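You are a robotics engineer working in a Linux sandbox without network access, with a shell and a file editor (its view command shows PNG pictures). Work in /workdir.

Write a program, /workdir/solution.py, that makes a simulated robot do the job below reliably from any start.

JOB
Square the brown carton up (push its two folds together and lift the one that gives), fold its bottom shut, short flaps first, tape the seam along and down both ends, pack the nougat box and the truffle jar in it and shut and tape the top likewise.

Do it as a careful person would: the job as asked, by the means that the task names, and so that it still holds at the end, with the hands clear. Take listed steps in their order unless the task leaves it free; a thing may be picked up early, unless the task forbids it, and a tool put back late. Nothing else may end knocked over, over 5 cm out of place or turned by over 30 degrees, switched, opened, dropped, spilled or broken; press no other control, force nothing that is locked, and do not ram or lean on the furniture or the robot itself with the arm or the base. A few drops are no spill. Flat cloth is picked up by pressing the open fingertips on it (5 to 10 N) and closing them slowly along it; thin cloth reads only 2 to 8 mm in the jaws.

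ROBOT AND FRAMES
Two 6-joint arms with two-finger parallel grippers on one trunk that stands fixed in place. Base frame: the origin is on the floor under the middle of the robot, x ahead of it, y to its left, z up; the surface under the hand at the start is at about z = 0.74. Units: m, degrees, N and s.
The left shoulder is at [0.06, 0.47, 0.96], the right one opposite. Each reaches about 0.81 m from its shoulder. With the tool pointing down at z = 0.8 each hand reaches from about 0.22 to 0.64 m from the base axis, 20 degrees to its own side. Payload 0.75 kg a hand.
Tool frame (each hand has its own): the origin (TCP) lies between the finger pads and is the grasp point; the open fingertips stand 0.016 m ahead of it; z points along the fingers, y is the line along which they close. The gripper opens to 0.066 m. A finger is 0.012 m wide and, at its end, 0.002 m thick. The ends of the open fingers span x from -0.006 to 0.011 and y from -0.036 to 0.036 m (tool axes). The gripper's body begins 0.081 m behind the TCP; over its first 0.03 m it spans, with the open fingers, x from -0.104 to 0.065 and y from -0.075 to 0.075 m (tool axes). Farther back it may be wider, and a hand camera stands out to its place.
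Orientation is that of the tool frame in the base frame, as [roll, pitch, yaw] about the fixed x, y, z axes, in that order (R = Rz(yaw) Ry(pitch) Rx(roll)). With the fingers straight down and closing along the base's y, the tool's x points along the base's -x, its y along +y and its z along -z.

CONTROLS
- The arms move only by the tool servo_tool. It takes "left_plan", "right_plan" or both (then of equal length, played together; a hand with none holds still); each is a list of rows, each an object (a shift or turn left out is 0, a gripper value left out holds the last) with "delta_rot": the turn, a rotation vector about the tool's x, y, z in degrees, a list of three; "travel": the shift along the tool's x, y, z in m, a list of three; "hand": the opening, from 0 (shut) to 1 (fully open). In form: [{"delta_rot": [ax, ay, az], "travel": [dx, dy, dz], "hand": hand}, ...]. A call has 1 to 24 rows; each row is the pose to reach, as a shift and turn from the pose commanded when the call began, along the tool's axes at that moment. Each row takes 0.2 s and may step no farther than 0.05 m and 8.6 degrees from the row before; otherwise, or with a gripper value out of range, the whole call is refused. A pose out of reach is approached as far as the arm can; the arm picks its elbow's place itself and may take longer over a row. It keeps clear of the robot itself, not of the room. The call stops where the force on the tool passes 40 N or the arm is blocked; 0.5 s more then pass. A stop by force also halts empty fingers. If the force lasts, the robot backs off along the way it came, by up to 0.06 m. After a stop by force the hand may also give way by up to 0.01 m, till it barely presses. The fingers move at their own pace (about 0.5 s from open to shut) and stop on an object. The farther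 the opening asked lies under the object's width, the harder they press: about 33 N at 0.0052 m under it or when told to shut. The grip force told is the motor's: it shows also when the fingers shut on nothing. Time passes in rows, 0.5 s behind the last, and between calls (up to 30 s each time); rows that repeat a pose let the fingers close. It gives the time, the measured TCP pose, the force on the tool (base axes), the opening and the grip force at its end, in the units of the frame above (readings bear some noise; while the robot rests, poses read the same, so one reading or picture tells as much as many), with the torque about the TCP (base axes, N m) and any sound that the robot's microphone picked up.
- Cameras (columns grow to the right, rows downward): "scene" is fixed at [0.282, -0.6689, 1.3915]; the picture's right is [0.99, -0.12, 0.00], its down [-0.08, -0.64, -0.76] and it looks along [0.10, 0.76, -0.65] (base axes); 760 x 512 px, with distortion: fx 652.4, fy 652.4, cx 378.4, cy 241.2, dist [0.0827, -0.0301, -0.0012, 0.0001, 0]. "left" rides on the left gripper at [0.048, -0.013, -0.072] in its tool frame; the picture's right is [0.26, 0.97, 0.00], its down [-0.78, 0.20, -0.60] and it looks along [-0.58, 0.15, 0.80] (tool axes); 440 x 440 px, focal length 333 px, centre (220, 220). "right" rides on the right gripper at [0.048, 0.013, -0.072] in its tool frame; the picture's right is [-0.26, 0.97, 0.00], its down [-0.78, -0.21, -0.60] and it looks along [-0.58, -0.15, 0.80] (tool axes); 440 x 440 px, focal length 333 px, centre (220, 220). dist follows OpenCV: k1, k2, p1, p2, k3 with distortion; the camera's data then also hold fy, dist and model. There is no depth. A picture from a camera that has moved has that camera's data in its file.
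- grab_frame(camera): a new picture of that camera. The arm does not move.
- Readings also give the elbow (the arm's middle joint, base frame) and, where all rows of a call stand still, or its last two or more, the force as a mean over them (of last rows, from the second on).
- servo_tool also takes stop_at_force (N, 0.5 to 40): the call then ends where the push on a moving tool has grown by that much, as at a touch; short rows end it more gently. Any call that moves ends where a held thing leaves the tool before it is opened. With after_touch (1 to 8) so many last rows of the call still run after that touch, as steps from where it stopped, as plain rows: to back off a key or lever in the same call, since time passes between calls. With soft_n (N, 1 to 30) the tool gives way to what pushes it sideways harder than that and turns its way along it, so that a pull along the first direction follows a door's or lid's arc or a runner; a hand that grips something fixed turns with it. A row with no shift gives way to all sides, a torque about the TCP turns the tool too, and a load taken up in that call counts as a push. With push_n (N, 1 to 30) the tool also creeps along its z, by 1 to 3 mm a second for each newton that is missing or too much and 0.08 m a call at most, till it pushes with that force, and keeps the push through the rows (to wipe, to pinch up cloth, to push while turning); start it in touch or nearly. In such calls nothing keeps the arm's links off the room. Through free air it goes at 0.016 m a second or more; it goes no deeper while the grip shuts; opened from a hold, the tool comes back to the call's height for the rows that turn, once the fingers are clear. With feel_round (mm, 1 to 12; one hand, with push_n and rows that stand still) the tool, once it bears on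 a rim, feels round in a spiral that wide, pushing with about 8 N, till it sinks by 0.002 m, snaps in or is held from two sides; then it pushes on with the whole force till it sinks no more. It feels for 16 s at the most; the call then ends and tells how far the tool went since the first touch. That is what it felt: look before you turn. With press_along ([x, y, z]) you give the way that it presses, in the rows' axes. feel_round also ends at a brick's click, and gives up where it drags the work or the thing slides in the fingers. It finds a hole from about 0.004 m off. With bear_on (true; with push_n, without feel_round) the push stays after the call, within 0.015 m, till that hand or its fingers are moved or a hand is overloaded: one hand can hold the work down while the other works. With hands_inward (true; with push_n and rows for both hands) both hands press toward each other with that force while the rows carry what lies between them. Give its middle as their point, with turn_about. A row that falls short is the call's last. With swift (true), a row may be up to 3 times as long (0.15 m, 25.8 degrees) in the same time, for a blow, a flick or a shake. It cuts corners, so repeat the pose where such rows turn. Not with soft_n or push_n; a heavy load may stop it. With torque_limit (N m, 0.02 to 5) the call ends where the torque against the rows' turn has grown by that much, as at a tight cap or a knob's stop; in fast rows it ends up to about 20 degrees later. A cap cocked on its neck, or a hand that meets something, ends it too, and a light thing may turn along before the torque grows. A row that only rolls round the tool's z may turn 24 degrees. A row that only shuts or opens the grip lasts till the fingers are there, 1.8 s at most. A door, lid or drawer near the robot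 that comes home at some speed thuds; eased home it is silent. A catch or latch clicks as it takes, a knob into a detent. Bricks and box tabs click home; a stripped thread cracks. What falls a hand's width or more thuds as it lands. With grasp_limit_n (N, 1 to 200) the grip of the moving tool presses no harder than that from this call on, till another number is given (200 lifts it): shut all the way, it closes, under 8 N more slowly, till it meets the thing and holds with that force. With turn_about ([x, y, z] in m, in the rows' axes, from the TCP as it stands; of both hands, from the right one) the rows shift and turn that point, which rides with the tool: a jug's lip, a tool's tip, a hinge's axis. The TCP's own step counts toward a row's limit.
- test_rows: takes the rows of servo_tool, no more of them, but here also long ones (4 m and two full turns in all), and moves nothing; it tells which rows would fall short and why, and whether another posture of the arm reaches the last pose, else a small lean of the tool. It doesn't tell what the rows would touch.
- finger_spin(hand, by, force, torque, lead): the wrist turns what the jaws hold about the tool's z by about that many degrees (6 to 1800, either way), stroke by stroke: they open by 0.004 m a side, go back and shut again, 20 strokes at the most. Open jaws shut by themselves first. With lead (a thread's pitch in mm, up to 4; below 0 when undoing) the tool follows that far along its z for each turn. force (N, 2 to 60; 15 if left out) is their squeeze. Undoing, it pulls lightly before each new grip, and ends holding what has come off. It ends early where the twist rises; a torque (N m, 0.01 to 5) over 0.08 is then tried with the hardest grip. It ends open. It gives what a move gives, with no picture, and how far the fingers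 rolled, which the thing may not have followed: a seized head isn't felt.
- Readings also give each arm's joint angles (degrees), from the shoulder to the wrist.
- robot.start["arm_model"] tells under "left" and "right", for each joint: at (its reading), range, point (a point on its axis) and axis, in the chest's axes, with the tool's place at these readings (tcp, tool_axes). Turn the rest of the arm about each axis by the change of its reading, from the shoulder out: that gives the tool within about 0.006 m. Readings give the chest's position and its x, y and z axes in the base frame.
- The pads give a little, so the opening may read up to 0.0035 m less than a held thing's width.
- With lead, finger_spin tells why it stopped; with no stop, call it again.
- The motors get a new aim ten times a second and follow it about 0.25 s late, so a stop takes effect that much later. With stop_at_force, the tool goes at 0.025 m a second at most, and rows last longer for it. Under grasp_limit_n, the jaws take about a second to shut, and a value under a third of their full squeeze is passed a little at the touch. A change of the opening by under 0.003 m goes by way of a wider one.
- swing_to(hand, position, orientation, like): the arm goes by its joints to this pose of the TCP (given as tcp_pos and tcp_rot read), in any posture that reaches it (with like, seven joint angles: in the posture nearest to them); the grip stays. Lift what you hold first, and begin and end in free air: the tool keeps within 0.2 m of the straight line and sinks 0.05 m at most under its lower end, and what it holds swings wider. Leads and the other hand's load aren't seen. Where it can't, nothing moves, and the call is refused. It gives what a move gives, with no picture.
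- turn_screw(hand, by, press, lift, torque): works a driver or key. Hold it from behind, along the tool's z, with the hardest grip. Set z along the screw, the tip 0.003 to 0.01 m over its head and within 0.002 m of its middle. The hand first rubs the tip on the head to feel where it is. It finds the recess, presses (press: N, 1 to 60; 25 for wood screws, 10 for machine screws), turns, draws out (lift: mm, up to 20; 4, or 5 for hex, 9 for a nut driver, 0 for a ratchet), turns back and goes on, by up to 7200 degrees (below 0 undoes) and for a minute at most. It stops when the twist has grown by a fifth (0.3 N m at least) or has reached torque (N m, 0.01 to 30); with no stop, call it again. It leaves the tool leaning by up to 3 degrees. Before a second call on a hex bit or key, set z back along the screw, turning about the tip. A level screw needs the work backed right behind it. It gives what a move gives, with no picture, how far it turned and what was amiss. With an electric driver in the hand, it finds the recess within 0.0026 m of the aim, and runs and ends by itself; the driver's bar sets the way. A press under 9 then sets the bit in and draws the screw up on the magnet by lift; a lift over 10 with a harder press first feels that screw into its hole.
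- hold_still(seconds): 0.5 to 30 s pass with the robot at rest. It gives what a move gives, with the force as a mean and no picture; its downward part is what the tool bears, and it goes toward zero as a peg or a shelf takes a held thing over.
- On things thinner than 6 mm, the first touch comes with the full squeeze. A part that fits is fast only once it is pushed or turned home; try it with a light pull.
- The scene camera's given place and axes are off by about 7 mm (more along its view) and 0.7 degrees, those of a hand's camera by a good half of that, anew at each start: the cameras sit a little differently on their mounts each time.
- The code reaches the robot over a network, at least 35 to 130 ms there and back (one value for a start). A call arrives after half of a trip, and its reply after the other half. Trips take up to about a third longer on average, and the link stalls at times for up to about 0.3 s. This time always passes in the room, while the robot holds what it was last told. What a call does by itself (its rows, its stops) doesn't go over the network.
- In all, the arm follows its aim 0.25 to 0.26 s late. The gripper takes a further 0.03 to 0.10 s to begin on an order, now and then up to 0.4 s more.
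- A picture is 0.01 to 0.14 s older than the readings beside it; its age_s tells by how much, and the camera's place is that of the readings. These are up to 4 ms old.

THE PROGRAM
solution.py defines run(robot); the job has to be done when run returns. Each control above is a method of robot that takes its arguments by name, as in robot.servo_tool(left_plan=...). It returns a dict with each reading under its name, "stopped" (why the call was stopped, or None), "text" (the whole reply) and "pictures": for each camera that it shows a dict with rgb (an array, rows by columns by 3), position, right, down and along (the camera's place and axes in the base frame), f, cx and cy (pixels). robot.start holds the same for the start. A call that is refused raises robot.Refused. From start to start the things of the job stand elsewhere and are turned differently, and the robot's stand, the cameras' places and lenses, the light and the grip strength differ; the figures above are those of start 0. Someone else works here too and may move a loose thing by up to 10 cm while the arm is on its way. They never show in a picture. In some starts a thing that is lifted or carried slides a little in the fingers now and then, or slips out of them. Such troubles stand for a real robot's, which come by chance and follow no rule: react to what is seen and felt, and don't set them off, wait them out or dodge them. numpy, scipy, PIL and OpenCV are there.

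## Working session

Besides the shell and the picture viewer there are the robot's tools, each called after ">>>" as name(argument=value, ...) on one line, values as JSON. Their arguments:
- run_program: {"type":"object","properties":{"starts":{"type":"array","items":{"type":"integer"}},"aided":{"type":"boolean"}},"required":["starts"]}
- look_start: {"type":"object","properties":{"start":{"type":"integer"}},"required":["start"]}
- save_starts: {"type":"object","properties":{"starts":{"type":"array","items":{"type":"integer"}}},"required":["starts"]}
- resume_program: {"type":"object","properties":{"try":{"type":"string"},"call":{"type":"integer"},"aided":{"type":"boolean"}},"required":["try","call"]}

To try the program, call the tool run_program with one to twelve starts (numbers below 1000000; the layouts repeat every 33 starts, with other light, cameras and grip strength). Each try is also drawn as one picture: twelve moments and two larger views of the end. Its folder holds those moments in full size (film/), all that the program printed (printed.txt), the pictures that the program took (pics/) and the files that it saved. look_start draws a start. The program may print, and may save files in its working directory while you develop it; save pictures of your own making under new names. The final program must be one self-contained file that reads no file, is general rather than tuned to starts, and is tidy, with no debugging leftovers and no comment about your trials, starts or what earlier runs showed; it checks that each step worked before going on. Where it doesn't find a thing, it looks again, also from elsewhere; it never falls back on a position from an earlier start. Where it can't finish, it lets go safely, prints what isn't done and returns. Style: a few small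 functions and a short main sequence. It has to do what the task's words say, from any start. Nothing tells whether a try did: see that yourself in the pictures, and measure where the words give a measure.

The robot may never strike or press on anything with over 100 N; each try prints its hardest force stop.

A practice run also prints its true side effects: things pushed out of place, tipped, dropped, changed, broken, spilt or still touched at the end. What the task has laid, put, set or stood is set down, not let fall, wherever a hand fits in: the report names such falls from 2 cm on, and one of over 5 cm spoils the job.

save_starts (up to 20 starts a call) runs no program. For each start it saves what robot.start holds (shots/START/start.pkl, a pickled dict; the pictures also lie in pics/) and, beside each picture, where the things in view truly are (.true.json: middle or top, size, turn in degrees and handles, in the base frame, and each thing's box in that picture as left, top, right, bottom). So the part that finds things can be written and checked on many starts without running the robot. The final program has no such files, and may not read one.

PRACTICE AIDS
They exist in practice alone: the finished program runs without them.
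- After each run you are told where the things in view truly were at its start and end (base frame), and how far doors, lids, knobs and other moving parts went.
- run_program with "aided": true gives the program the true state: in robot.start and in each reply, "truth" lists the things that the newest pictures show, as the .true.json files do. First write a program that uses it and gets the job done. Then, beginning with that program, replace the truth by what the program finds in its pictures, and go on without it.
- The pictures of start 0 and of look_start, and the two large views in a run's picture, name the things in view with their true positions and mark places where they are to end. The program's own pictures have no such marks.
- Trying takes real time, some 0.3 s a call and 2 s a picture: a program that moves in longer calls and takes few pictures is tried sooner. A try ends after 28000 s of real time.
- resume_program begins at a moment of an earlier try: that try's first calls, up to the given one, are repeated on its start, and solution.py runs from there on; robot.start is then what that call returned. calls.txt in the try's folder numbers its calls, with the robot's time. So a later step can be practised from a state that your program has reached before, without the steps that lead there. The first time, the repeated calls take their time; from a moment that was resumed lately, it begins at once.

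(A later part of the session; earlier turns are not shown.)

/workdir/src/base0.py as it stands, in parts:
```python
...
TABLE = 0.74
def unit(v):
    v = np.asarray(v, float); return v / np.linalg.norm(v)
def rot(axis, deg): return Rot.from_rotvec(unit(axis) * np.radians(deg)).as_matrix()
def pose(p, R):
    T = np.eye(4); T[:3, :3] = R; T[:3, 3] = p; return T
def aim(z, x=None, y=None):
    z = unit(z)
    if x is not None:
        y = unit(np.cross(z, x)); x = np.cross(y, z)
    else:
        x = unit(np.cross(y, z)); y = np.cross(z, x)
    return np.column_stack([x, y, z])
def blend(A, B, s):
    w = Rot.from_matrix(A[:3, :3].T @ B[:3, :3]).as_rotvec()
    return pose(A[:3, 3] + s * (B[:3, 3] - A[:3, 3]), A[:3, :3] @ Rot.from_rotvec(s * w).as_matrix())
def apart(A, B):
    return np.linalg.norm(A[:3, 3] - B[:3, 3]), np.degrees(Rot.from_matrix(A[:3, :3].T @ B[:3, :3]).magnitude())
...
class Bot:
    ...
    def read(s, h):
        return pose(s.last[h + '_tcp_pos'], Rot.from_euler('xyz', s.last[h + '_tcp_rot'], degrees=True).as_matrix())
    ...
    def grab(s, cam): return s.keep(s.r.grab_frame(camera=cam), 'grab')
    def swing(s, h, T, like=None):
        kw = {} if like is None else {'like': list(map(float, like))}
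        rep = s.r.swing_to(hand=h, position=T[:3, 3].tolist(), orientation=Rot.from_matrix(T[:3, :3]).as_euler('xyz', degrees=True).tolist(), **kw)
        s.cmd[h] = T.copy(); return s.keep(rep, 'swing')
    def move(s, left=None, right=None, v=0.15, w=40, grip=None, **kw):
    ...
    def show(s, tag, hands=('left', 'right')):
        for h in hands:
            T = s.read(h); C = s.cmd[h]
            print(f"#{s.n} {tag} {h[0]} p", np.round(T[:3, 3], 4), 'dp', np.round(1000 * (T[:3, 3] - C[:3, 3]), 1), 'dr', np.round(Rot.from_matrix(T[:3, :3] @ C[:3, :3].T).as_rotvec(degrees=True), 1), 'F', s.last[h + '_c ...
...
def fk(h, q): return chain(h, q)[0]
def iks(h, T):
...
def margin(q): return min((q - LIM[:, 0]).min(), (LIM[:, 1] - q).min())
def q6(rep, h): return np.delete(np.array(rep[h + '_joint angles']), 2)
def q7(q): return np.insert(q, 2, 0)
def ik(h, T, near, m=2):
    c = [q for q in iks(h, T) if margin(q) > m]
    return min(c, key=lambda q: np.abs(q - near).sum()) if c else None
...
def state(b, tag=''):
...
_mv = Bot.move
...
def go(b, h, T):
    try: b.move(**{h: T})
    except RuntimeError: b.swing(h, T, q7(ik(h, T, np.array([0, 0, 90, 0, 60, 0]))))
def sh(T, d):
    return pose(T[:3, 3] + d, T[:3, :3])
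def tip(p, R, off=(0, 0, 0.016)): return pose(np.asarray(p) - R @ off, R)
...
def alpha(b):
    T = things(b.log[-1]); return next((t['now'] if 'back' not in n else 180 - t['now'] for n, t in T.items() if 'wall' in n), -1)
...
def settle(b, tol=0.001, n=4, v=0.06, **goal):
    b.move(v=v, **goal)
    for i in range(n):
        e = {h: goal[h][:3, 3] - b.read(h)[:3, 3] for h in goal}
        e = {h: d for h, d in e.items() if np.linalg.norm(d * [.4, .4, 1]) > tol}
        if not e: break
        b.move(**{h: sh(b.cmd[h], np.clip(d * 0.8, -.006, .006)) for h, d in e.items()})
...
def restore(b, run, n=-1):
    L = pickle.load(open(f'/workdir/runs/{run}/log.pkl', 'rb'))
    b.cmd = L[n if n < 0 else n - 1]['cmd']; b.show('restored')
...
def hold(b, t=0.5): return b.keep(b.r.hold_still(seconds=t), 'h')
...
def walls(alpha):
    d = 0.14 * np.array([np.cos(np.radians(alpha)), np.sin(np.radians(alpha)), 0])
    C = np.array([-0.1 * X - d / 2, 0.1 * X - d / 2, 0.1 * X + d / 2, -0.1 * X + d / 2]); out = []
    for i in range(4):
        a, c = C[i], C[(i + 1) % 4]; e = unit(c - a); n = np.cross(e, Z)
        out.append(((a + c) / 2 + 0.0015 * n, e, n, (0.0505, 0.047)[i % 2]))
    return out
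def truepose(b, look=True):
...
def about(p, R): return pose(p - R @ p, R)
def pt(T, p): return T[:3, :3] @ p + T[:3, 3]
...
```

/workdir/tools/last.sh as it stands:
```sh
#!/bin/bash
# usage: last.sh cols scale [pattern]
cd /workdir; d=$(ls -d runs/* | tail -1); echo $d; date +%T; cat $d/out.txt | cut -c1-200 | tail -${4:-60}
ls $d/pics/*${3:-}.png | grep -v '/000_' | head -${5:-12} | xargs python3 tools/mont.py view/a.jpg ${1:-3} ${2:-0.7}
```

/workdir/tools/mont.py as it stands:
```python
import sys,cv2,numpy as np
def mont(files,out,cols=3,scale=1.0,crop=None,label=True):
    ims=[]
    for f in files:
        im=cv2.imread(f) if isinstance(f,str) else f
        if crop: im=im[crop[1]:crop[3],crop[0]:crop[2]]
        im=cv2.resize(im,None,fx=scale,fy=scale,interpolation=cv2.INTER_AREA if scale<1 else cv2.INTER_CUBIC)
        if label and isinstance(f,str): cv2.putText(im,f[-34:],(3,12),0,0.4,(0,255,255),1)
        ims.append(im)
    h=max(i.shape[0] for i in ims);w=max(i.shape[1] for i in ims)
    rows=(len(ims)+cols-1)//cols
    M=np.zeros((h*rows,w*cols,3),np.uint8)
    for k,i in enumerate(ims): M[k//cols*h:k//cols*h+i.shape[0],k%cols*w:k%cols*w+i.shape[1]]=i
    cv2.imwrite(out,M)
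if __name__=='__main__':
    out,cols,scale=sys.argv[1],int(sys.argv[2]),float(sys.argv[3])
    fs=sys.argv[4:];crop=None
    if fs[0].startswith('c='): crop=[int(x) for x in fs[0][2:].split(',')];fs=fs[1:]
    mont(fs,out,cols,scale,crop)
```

>>> resume_program(try="runs/020_start26", call=92, aided=true)

```text
start 26: the program ran to its end; ended at 120 s after 15 calls; force stops 0; side effects: none; picture: runs/021_start26/film.png
truly, at the start (base frame, m): brown carton middle [0.455, 0.02, 0.742], turned -90.0 degrees; nougat box middle [0.508, 0.251, 0.757], turned -147.0 degrees; brown carton inside top [0.41, 0.02, 0.813], turned -90.0 degrees; truffle jar middle [0.363, -0.264, 0.776], turned -54.0 degrees; brown carton back bottom flap middle [0.369, -0.12, 0.751], turned to 0.0 degrees (shut 90.0, open 0.0); brown carton left bottom flap middle [0.373, 0.05, 0.748], turned to 0.0 degrees (shut 90.0, open 0.0); brown carton front bottom flap middle [0.369, 0.02, 0.742], turned to 0.0 degrees (shut 90.0, open 0.0); brown carton left wall middle [0.455, 0.05, 0.748], turned to 2.0 degrees (shut 90.0, open 0.0); brown carton back wall middle [0.455, -0.12, 0.751], turned to 178.0 degrees (shut 90.0, open 0.0); brown carton right wall middle [0.455, -0.15, 0.744], turned to 2.0 degrees (shut 90.0, open 0.0); brown carton left top flap middle [0.537, 0.05, 0.748], turned to 0.0 degrees (shut 90.0, open 0.0); brown carton back top flap middle [0.541, -0.12, 0.751], turned to 0.0 degrees (shut 90.0, open 0.0); brown carton right top flap middle [0.537, -0.15, 0.744], turned to -0.0 degrees (shut 90.0, open 0.0); brown carton front top flap middle [0.541, 0.02, 0.742], turned to 0.0 degrees (shut 90.0, open 0.0); red tape gun middle [0.489,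 -0.416, 0.769], turned 10.0 degrees
truly, at the end (base frame, m): brown carton middle [0.405, 0.037, 0.742], turned -74.0 degrees; nougat box middle [0.451, 0.496, 0.757], turned -178.0 degrees; brown carton back bottom flap middle [0.336, -0.034, 0.876], turned to 0.0 degrees (shut 90.0, open 0.0); brown carton right bottom flap middle [0.36, -0.107, 0.808], turned to 1.0 degrees (shut 90.0, open 0.0); brown carton left wall middle [0.384, 0.111, 0.81], turned to 69.0 degrees (shut 90.0, open 0.0); brown carton back wall middle [0.419, -0.011, 0.876], turned to 111.0 degrees (shut 90.0, open 0.0); brown carton right wall middle [0.44, -0.085, 0.808], turned to 69.0 degrees (shut 90.0, open 0.0); brown carton back top flap middle [0.502, 0.013, 0.876], turned to 0.0 degrees (shut 90.0, open 0.0); brown carton left bottom flap middle [0.305, 0.088, 0.81], turned to 0.0 degrees (shut 90.0, open 0.0); brown carton right top flap middle [0.519, -0.062, 0.808], turned to -0.0 degrees (shut 90.0, open 0.0); brown carton front top flap middle [0.488, 0.061, 0.743], turned to 1.3 degrees (shut 90.0, open 0.0); brown carton front bottom flap middle [0.322, 0.014, 0.742], turned to 0.2 degrees (shut 90.0, open 0.0); red tape gun middle [0.489, -0.416, 0.769], turned 10.0 degrees
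truly, parts that move: brown carton back bottom flap turns from 90 (shut) to 0 (open) degrees: 0 at the start, 0 to 0 on the way, 0 at the end; brown carton left bottom flap turns from 90 (shut) to 0 (open) degrees: 0 at the start, 0 to 0 on the way, 0 at the end; brown carton front bottom flap turns from 90 (shut) to 0 (open) degrees: 0 at the start, 0 to 0.2 on the way, 0.2 at the end; brown carton left wall turns from 90 (shut) to 0 (open) degrees: 2 at the start, 2 to 135 on the way, 69 at the end; brown carton back wall turns from 90 (shut) to 0 (open) degrees: 178 at the start, 45 to 178 on the way, 111 at the end; brown carton right wall turns from 90 (shut) to 0 (open) degrees: 2 at the start, 2 to 135 on the way, 69 at the end; brown carton left top flap turns from 90 (shut) to 0 (open) degrees: 0 at the start, -0.5 to 0.1 on the way, 0.1 at the end; brown carton back top flap turns from 90 (shut) to 0 (open) degrees: 0 at the start, 0 to 0 on the way, 0 at the end
```

```bash
cd /workdir && tools/last.sh 3 0.6
```

```text
runs/021_start26
12:20:46
#0 restored l p [0.4641 0.166  0.9024] dp [-1.1 -2.3 -7.1] dr [-0.4  0.3  0. ] F [9.5, -4.0, -4.6] gap 0.0
#0 restored r p [ 0.4419 -0.2358  0.9889] dp [-6.1  7.4 -9.9] dr [-0.   1.7  0.4] F [0.8, 1.0, -6.0] gap 0.0
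#5 pressed l p [0.4578 0.0753 0.8245] dp [ 8.5 11.   1.2] dr [ 0.  -0.6  1.3] F [-7.5, 12.1, 5.7] gap 0.0467
#5 pressed r p [ 0.4415 -0.1597  0.8108] dp [  7.4 -16.9  -6.2] dr [-0.7  1.2 -2.6] F [-6.4, -9.3, 6.1] gap 0.0467
#5 t=109  a=78.7 ([0.463, -0.03, 0.742], -93.0, 0) 
#7 t=110 turn 1 a=76.5 ([0.461, -0.027, 0.746], -93.0, 2) 
#7  l p [0.4555 0.077  0.8259] dp [  6.3  12.6 -15.1] dr [0.7 0.7 1.3] F [4.2, 1.3, -6.3] gap 0.0467
#7  r p [ 0.4407 -0.1579  0.8176] dp [  6.7 -15.  -17.1] dr [-0.8  1.9 -2.2] F [6.2, -3.4, -10.0] gap 0.0467
#8 t=113 turn 6 a=59.2 ([0.398, 0.008, 0.831], -80.0, 48) 
#8  l p [0.4377 0.0838 0.9117] dp [-0.6  0.7  0.6] dr [-0.3 -0.4  0.3] F [-7.4, 5.6, 0.1] gap 0.0467
#8  r p [ 0.4133 -0.1291  0.8917] dp [ -4.8  -3.1 -14.7] dr [-1.3  1.6 -0.2] F [-4.4, -1.8, -3.6] gap 0.0465
#10 t=116 turn 11 Tf=3 a=49.3 ([0.385, 0.029, 0.832], -77.0, 48) 
#10  l p [0.4261 0.1015 0.8946] dp [ 0.1 -0.9  2.5] dr [-0.4 -0.6  0.4] F [-11.4, 5.7, 3.4] gap 0.0465
#10  r p [ 0.3994 -0.1122  0.8835] dp [-4.  -3.7 -8.5] dr [-1.1  0.4  0.2] F [-8.8, -4.4, 1.5] gap 0.0465
#11 t=116 turn 12 Tf=3 a=45.0 ([0.386, 0.027, 0.824], -75.0, 45) 
#11  l p [0.4256 0.1015 0.8727] dp [-0.5 -0.8  5.5] dr [-0.5 -0.1  0.4] F [-8.8, 4.7, 5.1] gap 0.0462
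#11  r p [ 0.3984 -0.1123  0.8603] dp [-5.1 -3.8 -6.7] dr [-0.8  0.8  0.2] F [-7.9, -4.5, 3.5] gap 0.0465
#13 t=118 released Tf=1 a=69.0 ([0.405, 0.037, 0.742], -74.0, 0) 
#15 t=120 clear a=69.0 ([0.405, 0.037, 0.742], -74.0, 0) 
```

View /workdir/view/a.jpg

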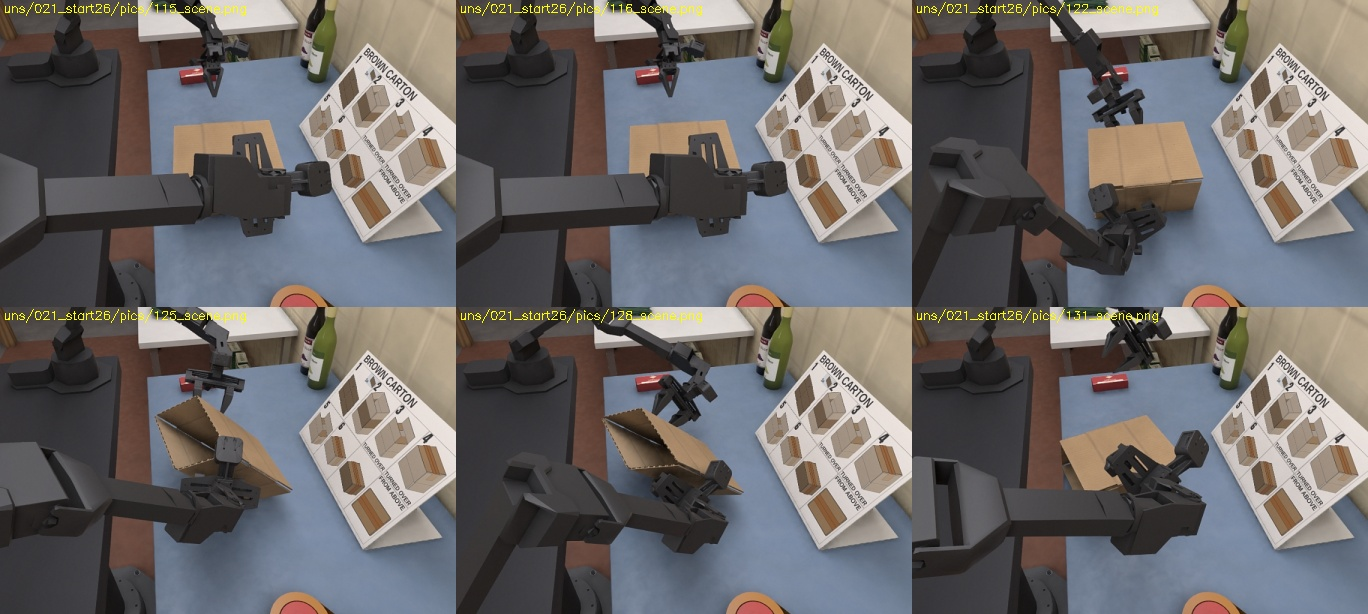

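```bash
cd /workdir && cat >> src/base0.py <<'EOF'
def corners(a, closed=False):
    return np.array([m + s * e * (0.1, 0.07)[i % 2] + 0.0015 * n + z * Z * (hh + (0.003 if closed and z > 0 else 0.071)) for i, (m, e, n, hh) in enumerate(walls(a)) for s in (-1, 1) for z in (-1, 1)])
def standup(b, h, goal, end=1):
    C, a = truepose(b); W = walls(a); R = C[:3, :3]
    m, e, n, hh = max(W, key=lambda w: (R @ w[2])[2]); out = R @ Z * end; k = unit(np.cross(out, Z)); side = k * np.sign(k[1]) * (1 if h == 'left' else -1)
    P = pose(pt(C, m + end * Z * (hh + 0.071 - 0.012)) + 0.015 * side, aim(-out - side, side))
    b.move(grip={h: 0.7}); go(b, h, sh(P, 0.05 * out + 0.1 * Z)); b.move(**{h: sh(P, 0.05 * out)}); settle(b, .002, **{h: P}); b.move(grip={h: 0}); b.show('pinch', [h]); state(b); b.grab('scene')
    c0 = C[:3, 3]; K = corners(a, end < 0) @ R.T; path = []
    for s in np.linspace(0, 1, 13)[1:]:
        Q = rot(k, 90 * s); c = c0 + s * (np.r_[goal, 0] - c0); c[2] = TABLE - (K @ Q.T)[:, 2].min() + 0.008 * np.sin(np.pi * s)
        path.append(sh(about(c0, Q) @ P, c - c0))
    for i in range(0, 12, 4):
        b.move(v=0.08, w=25, **{h: path[i:i + 4]}); state(b, f'turn {i}'); b.show('', [h]); b.grab('scene')
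    b.move(grip={h: .7}); state(b, 'released')
    b.move(**{h: sh(b.cmd[h], 0.08 * Z)}); b.grab('scene'); state(b, 'clear')
EOF
cat > exp/e9.py <<'EOF'
def main(b):
    restore(b, '020_start26'); b.grab('scene')
    b.move(left=sh(b.cmd['left'], [-.05, .15, .15]))
    standup(b, 'right', [0.42, 0.0])
EOF
cat src/base0.py exp/e9.py > solution.py
```

```text
(no output)
```

>>> resume_program(try="runs/020_start26", call=92, aided=true)

```text
start 26: the program ran to its end; ended at 114 s after 11 calls; force stops 0; side effects: order back bottom is still touched; picture: runs/022_start26/film.png
truly, at the start (base frame, m): brown carton middle [0.455, 0.02, 0.742], turned -90.0 degrees; nougat box middle [0.508, 0.251, 0.757], turned -147.0 degrees; brown carton inside top [0.41, 0.02, 0.813], turned -90.0 degrees; truffle jar middle [0.363, -0.264, 0.776], turned -54.0 degrees; brown carton back bottom flap middle [0.369, -0.12, 0.751], turned to 0.0 degrees (shut 90.0, open 0.0); brown carton left bottom flap middle [0.373, 0.05, 0.748], turned to 0.0 degrees (shut 90.0, open 0.0); brown carton front bottom flap middle [0.369, 0.02, 0.742], turned to 0.0 degrees (shut 90.0, open 0.0); brown carton left wall middle [0.455, 0.05, 0.748], turned to 2.0 degrees (shut 90.0, open 0.0); brown carton back wall middle [0.455, -0.12, 0.751], turned to 178.0 degrees (shut 90.0, open 0.0); brown carton right wall middle [0.455, -0.15, 0.744], turned to 2.0 degrees (shut 90.0, open 0.0); brown carton left top flap middle [0.537, 0.05, 0.748], turned to 0.0 degrees (shut 90.0, open 0.0); brown carton back top flap middle [0.541, -0.12, 0.751], turned to 0.0 degrees (shut 90.0, open 0.0); brown carton right top flap middle [0.537, -0.15, 0.744], turned to -0.0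 degrees (shut 90.0, open 0.0); brown carton front top flap middle [0.541, 0.02, 0.742], turned to 0.0 degrees (shut 90.0, open 0.0); red tape gun middle [0.489, -0.416, 0.769], turned 10.0 degrees
truly, at the end (base frame, m): brown carton middle [0.415, -0.014, 0.797], turned -96.0 degrees; nougat box middle [0.451, 0.496, 0.757], turned -178.0 degrees; brown carton inside top [0.408, -0.012, 0.881], turned -96.0 degrees; brown carton back bottom flap middle [0.401, -0.032, 0.964], turned to -2.5 degrees (shut 90.0, open 0.0); brown carton back wall middle [0.477, -0.041, 0.924], turned to 99.2 degrees (shut 90.0, open 0.0); brown carton right bottom flap middle [0.362, -0.12, 0.899], turned to -0.0 degrees (shut 90.0, open 0.0); brown carton left bottom flap middle [0.384, 0.082, 0.897], turned to 0.0 degrees (shut 90.0, open 0.0); brown carton front bottom flap middle [0.339, -0.005, 0.836], turned to 0.0 degrees (shut 90.0, open 0.0); brown carton right wall middle [0.436, -0.128, 0.862], turned to 80.8 degrees (shut 90.0, open 0.0); brown carton left wall middle [0.457, 0.074, 0.86], turned to 80.8 degrees (shut 90.0, open 0.0); brown carton back top flap middle [0.554, -0.049, 0.885], turned to 0.0 degrees (shut 90.0, open 0.0); brown carton right top flap middle [0.509, -0.137, 0.824], turned to -0.0 degrees (shut 90.0, open 0.0); brown carton left top flap middle [0.53, 0.066, 0.822], turned to 0.0 degrees (shut 90.0, open 0.0); red tape gun middle [0.489, -0.416, 0.769], turned 10.0 degrees
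truly, parts that move: brown carton back bottom flap turns from 90 (shut) to 0 (open) degrees: 0 at the start, -2.5 to 0.2 on the way, -2.5 at the end; brown carton left bottom flap turns from 90 (shut) to 0 (open) degrees: 0 at the start, 0 to 0 on the way, 0 at the end; brown carton front bottom flap turns from 90 (shut) to 0 (open) degrees: 0 at the start, 0 to 0 on the way, 0 at the end; brown carton left wall turns from 90 (shut) to 0 (open) degrees: 2 at the start, 2 to 81.1 on the way, 80.8 at the end; brown carton back wall turns from 90 (shut) to 0 (open) degrees: 178 at the start, 98.9 to 178 on the way, 99.2 at the end; brown carton right wall turns from 90 (shut) to 0 (open) degrees: 2 at the start, 2 to 81.1 on the way, 80.8 at the end; brown carton left top flap turns from 90 (shut) to 0 (open) degrees: 0 at the start, 0 to 0 on the way, 0 at the end; brown carton back top flap turns from 90 (shut) to 0 (open) degrees: 0 at the start, 0 to 0 on the way, 0 at the end
```

```bash
cd /workdir && tools/last.sh 4 0.5
```

```text
runs/022_start26
12:22:06
#0 restored l p [0.4641 0.166  0.9024] dp [-1.1 -2.3 -7.1] dr [-0.4  0.3  0. ] F [9.5, -4.0, -4.6] gap 0.0
#0 restored r p [ 0.4419 -0.2358  0.9889] dp [-6.1  7.4 -9.9] dr [-0.   1.7  0.4] F [0.8, 1.0, -6.0] gap 0.0
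#8 pinch r p [ 0.3443 -0.0507  0.882 ] dp [-4.3  6.1  0.9] dr [-0.5 -0.   0.5] F [-2.0, -2.8, 4.6] gap 0.0025
#8 t=112  a=81.1 ([0.456, -0.026, 0.743], -95.0, 1) 
#10 t=114 turn 0 Bb=-2 a=80.8 ([0.416, -0.014, 0.797], -96.0, 27) 
#10  r p [ 0.3769 -0.0415  0.9722] dp [ -5.7   3.7 -13.9] dr [-1.5  0.4  0.1] F [-1.0, 0.8, -7.3] gap 0.0023
~~~~~^^^^^^^^^^^^^^^^^^^^^^^^^^^^^^^^^^^^
  File "solution.py", line 131, in _move
    if p is not None: check(s, h, p)
                      ~~~~~^^^^^^^^^
  File "solution.py", line 125, in check
    if n is None or np.abs(n - q).max() > 40: raise RuntimeError(f'unreachable {h} {np.round(blend(A, B, s)[:3, 3], 3)} {np.round(q)} {np.round(iks(h, blend(A, B, s)))}')
                                              ^^^^^^^^^^^^^^^^^^^^^^^^^^^^^^^^^^^^^^^^^^^^^^^^^^^^^^^^^^^^^^^^^^^^^^^^^^^^^^^^^^^^^^^^^^^^^^^^^^^^^^^^^^^^^^^^^^^^^^^^^^^^
RuntimeError: unreachable right [ 0.408 -0.042  1.012] [  53.   10.  110. -106.    4.   50.] [[ 51.  10. 107. -20.   4. -34.]
 [ 51.  10. 107. 160.  -4. 146.]]
```

View /workdir/view/a.jpg

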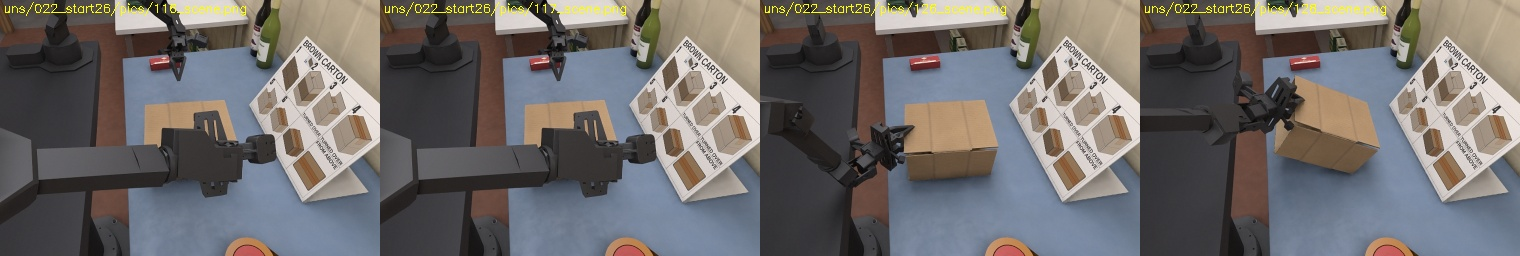

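```bash
cd /workdir && cat >> src/base0.py <<'EOF'
def rot(axis, deg): return cv2.Rodrigues(unit(axis) * np.radians(deg))[0]
def dense(P):
    out = [P[0]]
    for A, B in zip(P, P[1:]):
        d, a = apart(A, B); out += [blend(A, B, s) for s in np.linspace(0, 1, 2 + int(max(d / .02, a / 5)))[1:]]
    return out
def ease(h, P):
    Q = [iks(h, T) for T in dense(P)]
    if not all(Q): return -999
    Q = np.array([q[0] for q in Q])
    if len(Q) > 1 and np.abs(np.diff(Q, axis=0)).max() > 60: return -500
    return min(min(margin(q), q[4] - 8, q[2] - 25) for q in Q)
def best(h, f, options):
    S = [ease(h, f(o)) for o in options]; o = options[int(np.argmax(S))]; print('best', h, o, round(max(S))); return f(o)
def jpath(b, h, T):
    q0 = ik(h, b.cmd[h], q6(b.last, h), -3); q1 = iks(h, T)[0]
    if q0[4] < 0: b.swing(h, b.cmd[h], q7(iks(h, b.cmd[h])[0])); q0 = iks(h, b.cmd[h])[0]
    out = []
    for s in np.linspace(0, 1, 3 + int(np.abs(q1 - q0).max() / 6))[1:]:
        P = fk(h, q0 + s * (q1 - q0)); z = b.cmd[h][2, 3] * (1 - s) + s * T[2, 3]
        out.append(P if P[2, 3] > z or not iks(h, sh(P, (z - P[2, 3]) * Z)) else sh(P, (z - P[2, 3]) * Z))
    return out
def go(b, h, T):
    if q6(b.last, h)[4] > 0 and ease(h, [b.cmd[h], T]) > 0: b.move(**{h: T}, v=.22)
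    else: _mv(b, **{h: jpath(b, h, T)}, v=.22)
def standup(b, h, goal, end=1):
    C, a = truepose(b); W = walls(a); R = C[:3, :3]
    m, e, n, hh = max(W, key=lambda w: (R @ w[2])[2]); out = R @ Z * end; k = unit(np.cross(out, Z)); side = k * np.sign(k[1]) * (1 if h == 'left' else -1)
    c0 = C[:3, 3]; K = corners(a, end < 0) @ R.T
    def plan(o):
        P = pose(pt(C, m + end * Z * (hh + 0.071 - 0.012)) + 0.015 * side, aim(-out - side * np.tan(np.radians(o[0])), side * o[1])); path = [sh(P, 0.05 * out + 0.1 * Z), sh(P, 0.05 * out), P]
        for s in np.linspace(0, 1, 13)[1:]:
            Q = rot(k, 90 * s); c = c0 + s * (np.r_[goal, 0] - c0); c[2] = TABLE - (K @ Q.T)[:, 2].min() + 0.008 * np.sin(np.pi * s)
            path.append(sh(about(c0, Q) @ P, c - c0))
        return path
    path = best(h, plan, [(t, s) for t in range(0, 55, 5) for s in (1, -1) if t < 40 or s > 0])
    b.move(grip={h: 0.7}); go(b, h, path[0]); b.move(**{h: path[1]}); settle(b, .002, **{h: path[2]}); b.move(grip={h: 0}); b.show('pinch', [h]); state(b); b.grab('scene')
    for i in range(3, 15, 4):
        b.move(v=0.08, w=25, **{h: path[i:i + 4]}); state(b, f'turn {i}'); b.show('', [h]); b.grab('scene')
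    b.move(grip={h: .7}); state(b, 'released')
    b.move(**{h: sh(b.cmd[h], -0.05 * b.cmd[h][:3, 2])}); b.grab('scene'); state(b, 'clear')
EOF
cat > exp/e9.py <<'EOF'
def main(b):
    restore(b, '020_start26'); b.grab('scene')
    b.move(left=sh(b.cmd['left'], [-.05, .15, .15]))
    standup(b, 'right', [0.38, -0.02])
EOF
cat src/base0.py exp/e9.py > solution.py
```

```text
(no output)
```

>>> resume_program(try="runs/020_start26", call=92, aided=true)

```text
start 26: the program ran to its end; ended at 123 s after 20 calls; force stops 0; side effects: none; picture: runs/023_start26/film.png
truly, at the start (base frame, m): brown carton middle [0.455, 0.02, 0.742], turned -90.0 degrees; nougat box middle [0.508, 0.251, 0.757], turned -147.0 degrees; brown carton inside top [0.41, 0.02, 0.813], turned -90.0 degrees; truffle jar middle [0.363, -0.264, 0.776], turned -54.0 degrees; brown carton back bottom flap middle [0.369, -0.12, 0.751], turned to 0.0 degrees (shut 90.0, open 0.0); brown carton left bottom flap middle [0.373, 0.05, 0.748], turned to 0.0 degrees (shut 90.0, open 0.0); brown carton front bottom flap middle [0.369, 0.02, 0.742], turned to 0.0 degrees (shut 90.0, open 0.0); brown carton left wall middle [0.455, 0.05, 0.748], turned to 2.0 degrees (shut 90.0, open 0.0); brown carton back wall middle [0.455, -0.12, 0.751], turned to 178.0 degrees (shut 90.0, open 0.0); brown carton right wall middle [0.455, -0.15, 0.744], turned to 2.0 degrees (shut 90.0, open 0.0); brown carton left top flap middle [0.537, 0.05, 0.748], turned to 0.0 degrees (shut 90.0, open 0.0); brown carton back top flap middle [0.541, -0.12, 0.751], turned to 0.0 degrees (shut 90.0, open 0.0); brown carton right top flap middle [0.537, -0.15, 0.744], turned to -0.0 degrees (shut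 90.0, open 0.0); brown carton front top flap middle [0.541, 0.02, 0.742], turned to 0.0 degrees (shut 90.0, open 0.0); red tape gun middle [0.489, -0.416, 0.769], turned 10.0 degrees
truly, at the end (base frame, m): brown carton middle [0.305, -0.005, 0.861], turned -95.0 degrees; nougat box middle [0.451, 0.496, 0.757], turned -178.0 degrees; brown carton inside top [0.376, -0.011, 0.906], turned -95.0 degrees; brown carton back bottom flap middle [0.444, -0.04, 0.948], turned to 0.2 degrees (shut 90.0, open 0.0); brown carton right bottom flap middle [0.365, -0.124, 0.944], turned to -0.0 degrees (shut 90.0, open 0.0); brown carton back wall middle [0.444, -0.04, 0.861], turned to 99.5 degrees (shut 90.0, open 0.0); brown carton front bottom flap middle [0.305, -0.005, 0.948], turned to 0.0 degrees (shut 90.0, open 0.0); brown carton left bottom flap middle [0.384, 0.079, 0.944], turned to 0.0 degrees (shut 90.0, open 0.0); brown carton right wall middle [0.365, -0.124, 0.861], turned to 80.5 degrees (shut 90.0, open 0.0); brown carton left wall middle [0.384, 0.079, 0.861], turned to 80.5 degrees (shut 90.0, open 0.0); brown carton back top flap middle [0.444, -0.04, 0.775], turned to 0.0 degrees (shut 90.0, open 0.0); brown carton right top flap middle [0.365, -0.124, 0.779], turned to -0.0 degrees (shut 90.0, open 0.0); brown carton left top flap middle [0.384, 0.079, 0.779], turned to 0.0 degrees (shut 90.0, open 0.0); brown carton front top flap middle [0.306, -0.005, 0.775], turned to 1.3 degrees (shut 90.0, open 0.0); leaflet middle [0.824, -0.05, 0.873], turned -90.0 degrees; red tape gun middle [0.489, -0.416, 0.769], turned 10.0 degrees
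truly, parts that move: brown carton back bottom flap turns from 90 (shut) to 0 (open) degrees: 0 at the start, -2.7 to 0.5 on the way, 0.2 at the end; brown carton left bottom flap turns from 90 (shut) to 0 (open) degrees: 0 at the start, 0 to 0 on the way, 0 at the end; brown carton front bottom flap turns from 90 (shut) to 0 (open) degrees: 0 at the start, 0 to 0 on the way, 0 at the end; brown carton left wall turns from 90 (shut) to 0 (open) degrees: 2 at the start, 2 to 81.1 on the way, 80.5 at the end; brown carton back wall turns from 90 (shut) to 0 (open) degrees: 178 at the start, 98.9 to 178 on the way, 99.5 at the end; brown carton right wall turns from 90 (shut) to 0 (open) degrees: 2 at the start, 2 to 81.1 on the way, 80.5 at the end; brown carton left top flap turns from 90 (shut) to 0 (open) degrees: 0 at the start, 0 to 0 on the way, 0 at the end; brown carton back top flap turns from 90 (shut) to 0 (open) degrees: 0 at the start, 0 to 0 on the way, 0 at the end
```

```bash
cd /workdir && tools/last.sh 4 0.5
```

```text
runs/023_start26
12:23:29
#0 restored l p [0.4641 0.166  0.9024] dp [-1.1 -2.3 -7.1] dr [-0.4  0.3  0. ] F [9.5, -4.0, -4.6] gap 0.0
#0 restored r p [ 0.4419 -0.2358  0.9889] dp [-6.1  7.4 -9.9] dr [-0.   1.7  0.4] F [0.8, 1.0, -6.0] gap 0.0
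best right (20, 1) 30
#10 pinch r p [ 0.3441 -0.0532  0.8818] dp [-4.1  8.2  3.5] dr [ 0.1 -0.3  0.6] F [0.1, 1.8, 1.1] gap 0.0025
#10 t=113  a=81.1 ([0.456, -0.025, 0.743], -95.0, 1) 
#12 t=116 turn 3 Bb=-2 a=80.8 ([0.405, -0.024, 0.797], -96.0, 26) 
#12  r p [ 0.3643 -0.0487  0.9739] dp [ -4.9   3.2 -12.2] dr [-2.  -0.1  0.2] F [-0.3, -0.3, -4.9] gap 0.0023
#14 t=118 turn 7 Bb=-1 a=80.6 ([0.344, -0.015, 0.847], -96.0, 58) 
#14  r p [ 0.4036 -0.0488  1.017 ] dp [-6.   3.2 -1.4] dr [-0.8 -0.2  0.5] F [-5.9, -8.9, -4.1] gap 0.0023
#16 t=120 turn 11 a=80.5 ([0.305, -0.004, 0.864], -95.0, 90) 
#16  r p [ 0.4433 -0.0481  0.9743] dp [-4.9  3.8  3.3] dr [-0.  -0.5  0.1] F [-9.2, -10.4, -0.5] gap 0.0023
#18 t=122 released Tf=1 a=80.5 ([0.305, -0.005, 0.861], -95.0, 90) 
#20 t=123 clear Tf=1 a=80.5 ([0.305, -0.005, 0.861], -95.0, 90) 
```

View /workdir/view/a.jpg

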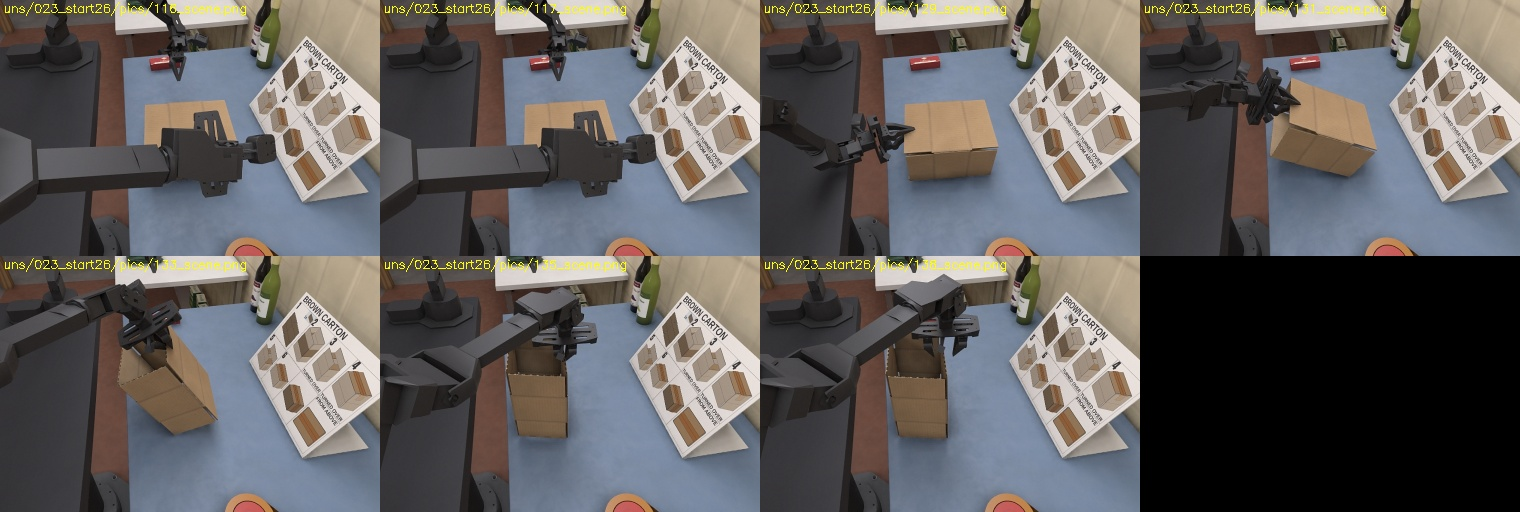

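```bash
cd /workdir && cat >> src/base0.py <<'EOF'
def hinge(C, a, toward):
    R = C[:3, :3]; m, e, n, hh = max(walls(a), key=lambda w: (R @ w[2]) @ toward)
    return pt(C, m) + hh * Z, unit((R @ n) * [1, 1, 0])
def onflap(H, n, f, r, off=0.003):
    f = np.radians(f); return H + r * (Z * np.cos(f) - n * np.sin(f)) + off * (n * np.cos(f) + Z * np.sin(f))
def lean(n, t): return aim(-Z - n * np.tan(np.radians(t)), n)
EOF
cat > exp/e10.py <<'EOF'
def main(b):
    restore(b, '023_start26'); b.grab('scene'); C, a = truepose(b)
    HN = {'left': hinge(C, a, Y), 'right': hinge(C, a, -Y)}
    P = lambda h, f, r=.04, off=.003: tip(onflap(*HN[h], f, r, off), lean(HN[h][1], 33), (np.interp(f, [0, 90], [-.006, .006]), 0, .016))
    b.move(right=sh(b.cmd['right'], [-.03, -.12, .03]), grip={'left': 0, 'right': 0})
    for h in HN: go(b, h, P(h, 0, .1, .03))
    b.move(**{h: P(h, 0, .04, .025) for h in HN}); f0 = 0
    for f in (30, 0, 60, 10, 90, 30, 110, 50, 135, 60, 145, 60):
        b.move(v=.05, **{h: [P(h, x) for x in np.linspace(f0, f, 8)] for h in HN}); f0 = f; state(b, f'f {f}')
        if f in (90, 135): b.grab('scene'); b.grab('right'); b.show('')
    b.move(**{h: sh(b.cmd[h], .1 * Z + .1 * HN[h][1]) for h in HN}); hold(b, 5); b.grab('scene'); b.grab('right'); state(b)
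EOF
cat src/base0.py exp/e10.py > solution.py
```

```text
(no output)
```

>>> resume_program(try="runs/023_start26", call=112, aided=true)

```text
start 26: the program ran to its end; ended at 158 s after 25 calls; force stops 0; side effects: none; picture: runs/024_start26/film.png
truly, at the start (base frame, m): brown carton middle [0.455, 0.02, 0.742], turned -90.0 degrees; nougat box middle [0.508, 0.251, 0.757], turned -147.0 degrees; brown carton inside top [0.41, 0.02, 0.813], turned -90.0 degrees; truffle jar middle [0.363, -0.264, 0.776], turned -54.0 degrees; brown carton back bottom flap middle [0.369, -0.12, 0.751], turned to 0.0 degrees (shut 90.0, open 0.0); brown carton left bottom flap middle [0.373, 0.05, 0.748], turned to 0.0 degrees (shut 90.0, open 0.0); brown carton front bottom flap middle [0.369, 0.02, 0.742], turned to 0.0 degrees (shut 90.0, open 0.0); brown carton left wall middle [0.455, 0.05, 0.748], turned to 2.0 degrees (shut 90.0, open 0.0); brown carton back wall middle [0.455, -0.12, 0.751], turned to 178.0 degrees (shut 90.0, open 0.0); brown carton right wall middle [0.455, -0.15, 0.744], turned to 2.0 degrees (shut 90.0, open 0.0); brown carton left top flap middle [0.537, 0.05, 0.748], turned to 0.0 degrees (shut 90.0, open 0.0); brown carton back top flap middle [0.541, -0.12, 0.751], turned to 0.0 degrees (shut 90.0, open 0.0); brown carton right top flap middle [0.537, -0.15, 0.744], turned to -0.0 degrees (shut 90.0, open 0.0); brown carton front top flap middle [0.541, 0.02, 0.742], turned to 0.0 degrees (shut 90.0, open 0.0); red tape gun middle [0.489, -0.416, 0.769], turned 10.0 degrees
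truly, at the end (base frame, m): brown carton middle [0.3, -0.025, 0.861], turned -53.0 degrees; nougat box middle [0.451, 0.496, 0.757], turned -178.0 degrees; brown carton left bottom flap middle [0.31, 0.064, 0.944], turned to 1.2 degrees (shut 90.0, open 0.0); brown carton right bottom flap middle [0.432, -0.097, 0.944], turned to 1.3 degrees (shut 90.0, open 0.0); brown carton back bottom flap middle [0.442, -0.008, 0.948], turned to 0.1 degrees (shut 90.0, open 0.0); brown carton front bottom flap middle [0.3, -0.025, 0.948], turned to -0.3 degrees (shut 90.0, open 0.0); brown carton left wall middle [0.31, 0.065, 0.861], turned to 58.5 degrees (shut 90.0, open 0.0); brown carton right wall middle [0.432, -0.098, 0.861], turned to 58.5 degrees (shut 90.0, open 0.0); brown carton back wall middle [0.442, -0.008, 0.861], turned to 121.5 degrees (shut 90.0, open 0.0); brown carton left top flap middle [0.31, 0.065, 0.779], turned to 0.0 degrees (shut 90.0, open 0.0); brown carton right top flap middle [0.432, -0.098, 0.779], turned to -0.0 degrees (shut 90.0, open 0.0); brown carton back top flap middle [0.442, -0.008, 0.775], turned to -0.8 degrees (shut 90.0, open 0.0); brown carton front top flap middle [0.3, -0.025, 0.775], turned to 0.7 degrees (shut 90.0, open 0.0); red tape gun middle [0.489, -0.416, 0.769], turned 10.0 degrees
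truly, parts that move: brown carton back bottom flap turns from 90 (shut) to 0 (open) degrees: 0 at the start, -2.7 to 0.5 on the way, 0.1 at the end; brown carton left bottom flap turns from 90 (shut) to 0 (open) degrees: 0 at the start, 0 to 4.1 on the way, 1.2 at the end; brown carton front bottom flap turns from 90 (shut) to 0 (open) degrees: 0 at the start, -0.9 to 0 on the way, -0.3 at the end; brown carton left wall turns from 90 (shut) to 0 (open) degrees: 2 at the start, 2 to 81.1 on the way, 58.5 at the end; brown carton back wall turns from 90 (shut) to 0 (open) degrees: 178 at the start, 98.9 to 178 on the way, 121.5 at the end; brown carton right wall turns from 90 (shut) to 0 (open) degrees: 2 at the start, 2 to 81.1 on the way, 58.5 at the end; brown carton left top flap turns from 90 (shut) to 0 (open) degrees: 0 at the start, 0 to 0 on the way, 0 at the end; brown carton back top flap turns from 90 (shut) to 0 (open) degrees: 0 at the start, -1.2 to 0.6 on the way, -0.8 at the end
```

```bash
cd /workdir && tools/last.sh 4 0.6
```

```text
runs/024_start26
12:25:15
#0 restored l p [0.4126 0.3179 1.0561] dp [-2.6 -0.4 -3.4] dr [-1.   0.2 -0.1] F [3.3, -0.2, -1.7] gap 0.0
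#0 restored r p [ 0.4408 -0.0619  1.0023] dp [ -5.9   7.  -15.7] dr [-1.2  1.1  0.5] F [1.0, 1.0, -5.6] gap 0.046
#6 t=132 f 30 Bl=4 Br=4 Tf=1 a=57.4 ([0.321, -0.007, 0.861], -72.0, 90) 
#7 t=133 f 0 Bl=1 Br=1 Tf=1 a=63.2 ([0.319, -0.014, 0.861], -73.0, 90) 
#8 t=135 f 60 Bl=2 Br=2 a=40.0 ([0.315, -0.004, 0.861], -57.0, 90) 
#9 t=136 f 10 Bl=1 Br=1 a=60.7 ([0.307, -0.032, 0.862], -57.0, 90) 
#10 t=138 f 90 Bl=1 Br=1 Tf=-1 a=33.8 ([0.305, -0.006, 0.861], -46.0, 90) 
#12  l p [0.377  0.0465 0.9315] dp [2.4 3.1 3.5] dr [-0.1 -0.4  0.5] F [-3.2, 4.0, 2.8] gap 0.0
#12  r p [ 0.3711 -0.0871  0.9315] dp [-3.3  1.3  3.5] dr [-0.1 -0.1 -0.1] F [-4.0, -4.3, 2.8] gap 0.0
#13 t=140 f 30 Bl=1 Br=1 a=53.8 ([0.302, -0.022, 0.864], -50.0, 89) 
#14 t=142 f 110 Bl=1 Br=1 Tf=-2 a=31.5 ([0.307, -0.005, 0.861], -45.0, 90) 
#15 t=143 f 50 Bl=1 Br=1 a=42.8 ([0.299, -0.015, 0.876], -48.0, 92) 
#16 t=145 f 135 Bl=1 Br=1 Tf=-4 a=30.6 ([0.309, -0.002, 0.861], -45.0, 90) 
#18  l p [0.3795 0.0444 0.9256] dp [ 2.5 -8.3 26.7] dr [-2.9 -1.4  0.3] F [1.7, 1.0, 21.4] gap 0.0
#18  r p [ 0.3763 -0.0835  0.9257] dp [ 4.3 14.2 26.8] dr [ 2.7 -2.5 -0.1] F [4.5, 0.9, 20.7] gap 0.0
#19 t=147 f 60 Bl=1 Br=1 a=39.4 ([0.298, -0.015, 0.87], -45.0, 93) 
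#20 t=149 f 145 Bl=1 Br=1 Tf=-2 a=31.1 ([0.308, -0.004, 0.861], -45.0, 90) 
#21 t=151 f 60 Bl=1 Br=1 Tb=-1 a=39.7 ([0.297, -0.014, 0.869], -46.0, 92) 
#25 t=158  Bl=1 Br=1 a=58.5 ([0.3, -0.025, 0.861], -53.0, 90) 
```

View /workdir/view/a.jpg

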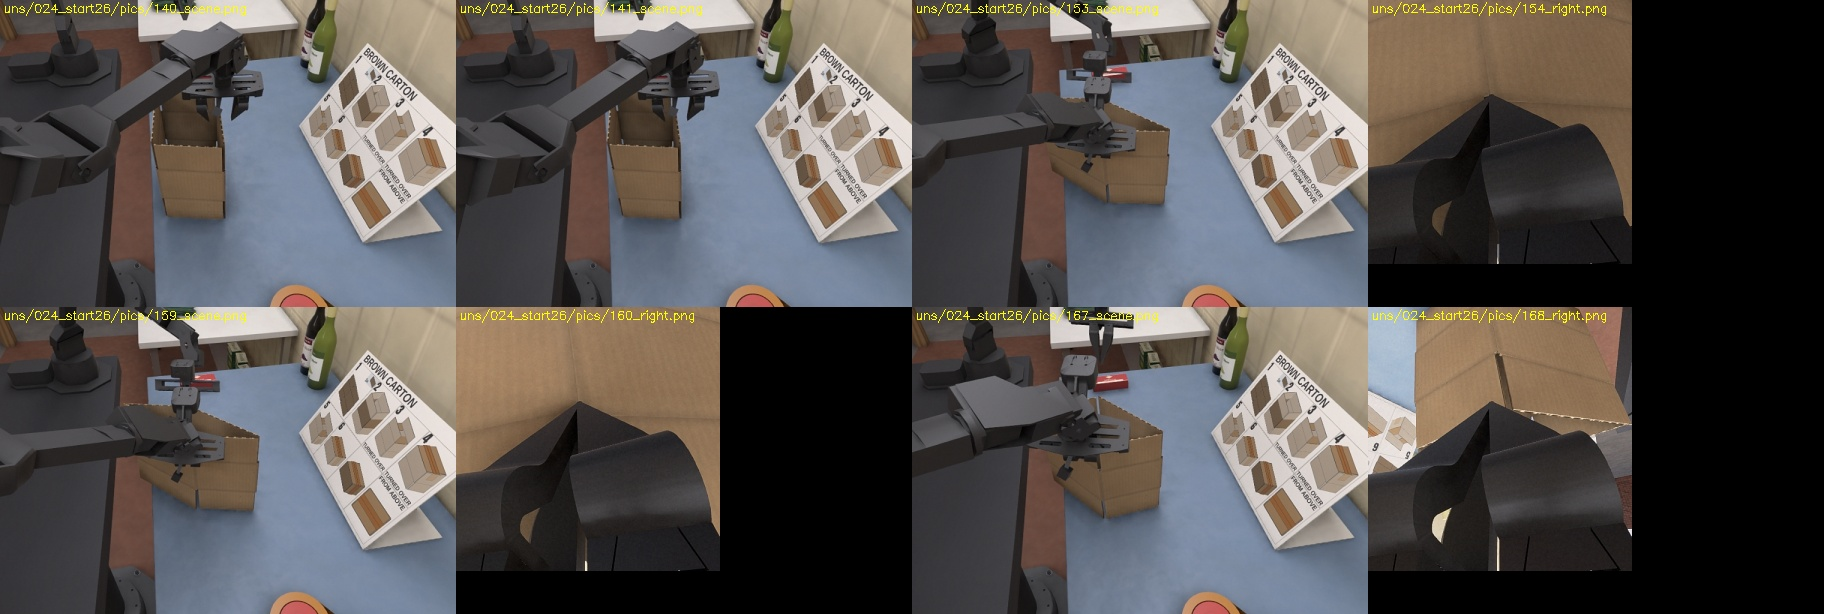

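```bash
cd /workdir && cat > exp/e10.py <<'EOF'
def main(b):
    restore(b, '023_start26'); b.grab('scene'); C, a = truepose(b)
    HN = {'left': hinge(C, a, Y), 'right': hinge(C, a, -Y)}
    P = lambda h, f, r=.06, off=.003: tip(onflap(*HN[h], f, r, off) - 0.015 * np.cross(Z, HN[h][1]), lean(HN[h][1], 40), (np.interp(f, [0, 90], [-.006, .006]), 0, .016))
    b.move(right=sh(b.cmd['right'], [-.03, -.12, .03]), grip={'left': 1, 'right': 1})
    for h in HN: go(b, h, P(h, 0, .1, .03))
    b.move(**{h: P(h, 0, .06, .025) for h in HN}); f0 = -10
    def rel():
        C, a = truepose(b); o = []
        for h, d in (('left', Y), ('right', -Y)):
            H, n = hinge(C, a, d); v = pt(b.read(h), [0, 0, .016]) - H; o.append(np.round([1000 * v @ x for x in (np.cross(Z, n), n, Z)] + [1000 * (b.read(h) - b.cmd[h])[:3, 3] @ x for x in (n, Z)]).astype(int).tolist())
        return o
    for f in (-5, 0, 5, 10, 15, 20, 30, 45, 0, 60, 75, 90, 30, 110, 50):
        b.move(v=.05, **{h: [P(h, x) for x in np.linspace(f0, f, 8)] for h in HN}); f0 = f; state(b, f'f {f} {rel()}')
        if f in (90, 20): b.grab('scene'); b.grab('right')
        if alpha(b) < 60: break
    b.move(**{h: sh(b.cmd[h], .1 * Z + .1 * HN[h][1]) for h in HN}); hold(b, 5); b.grab('scene'); b.grab('right'); state(b)
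EOF
cat src/base0.py exp/e10.py > solution.py
```

```text
(no output)
```

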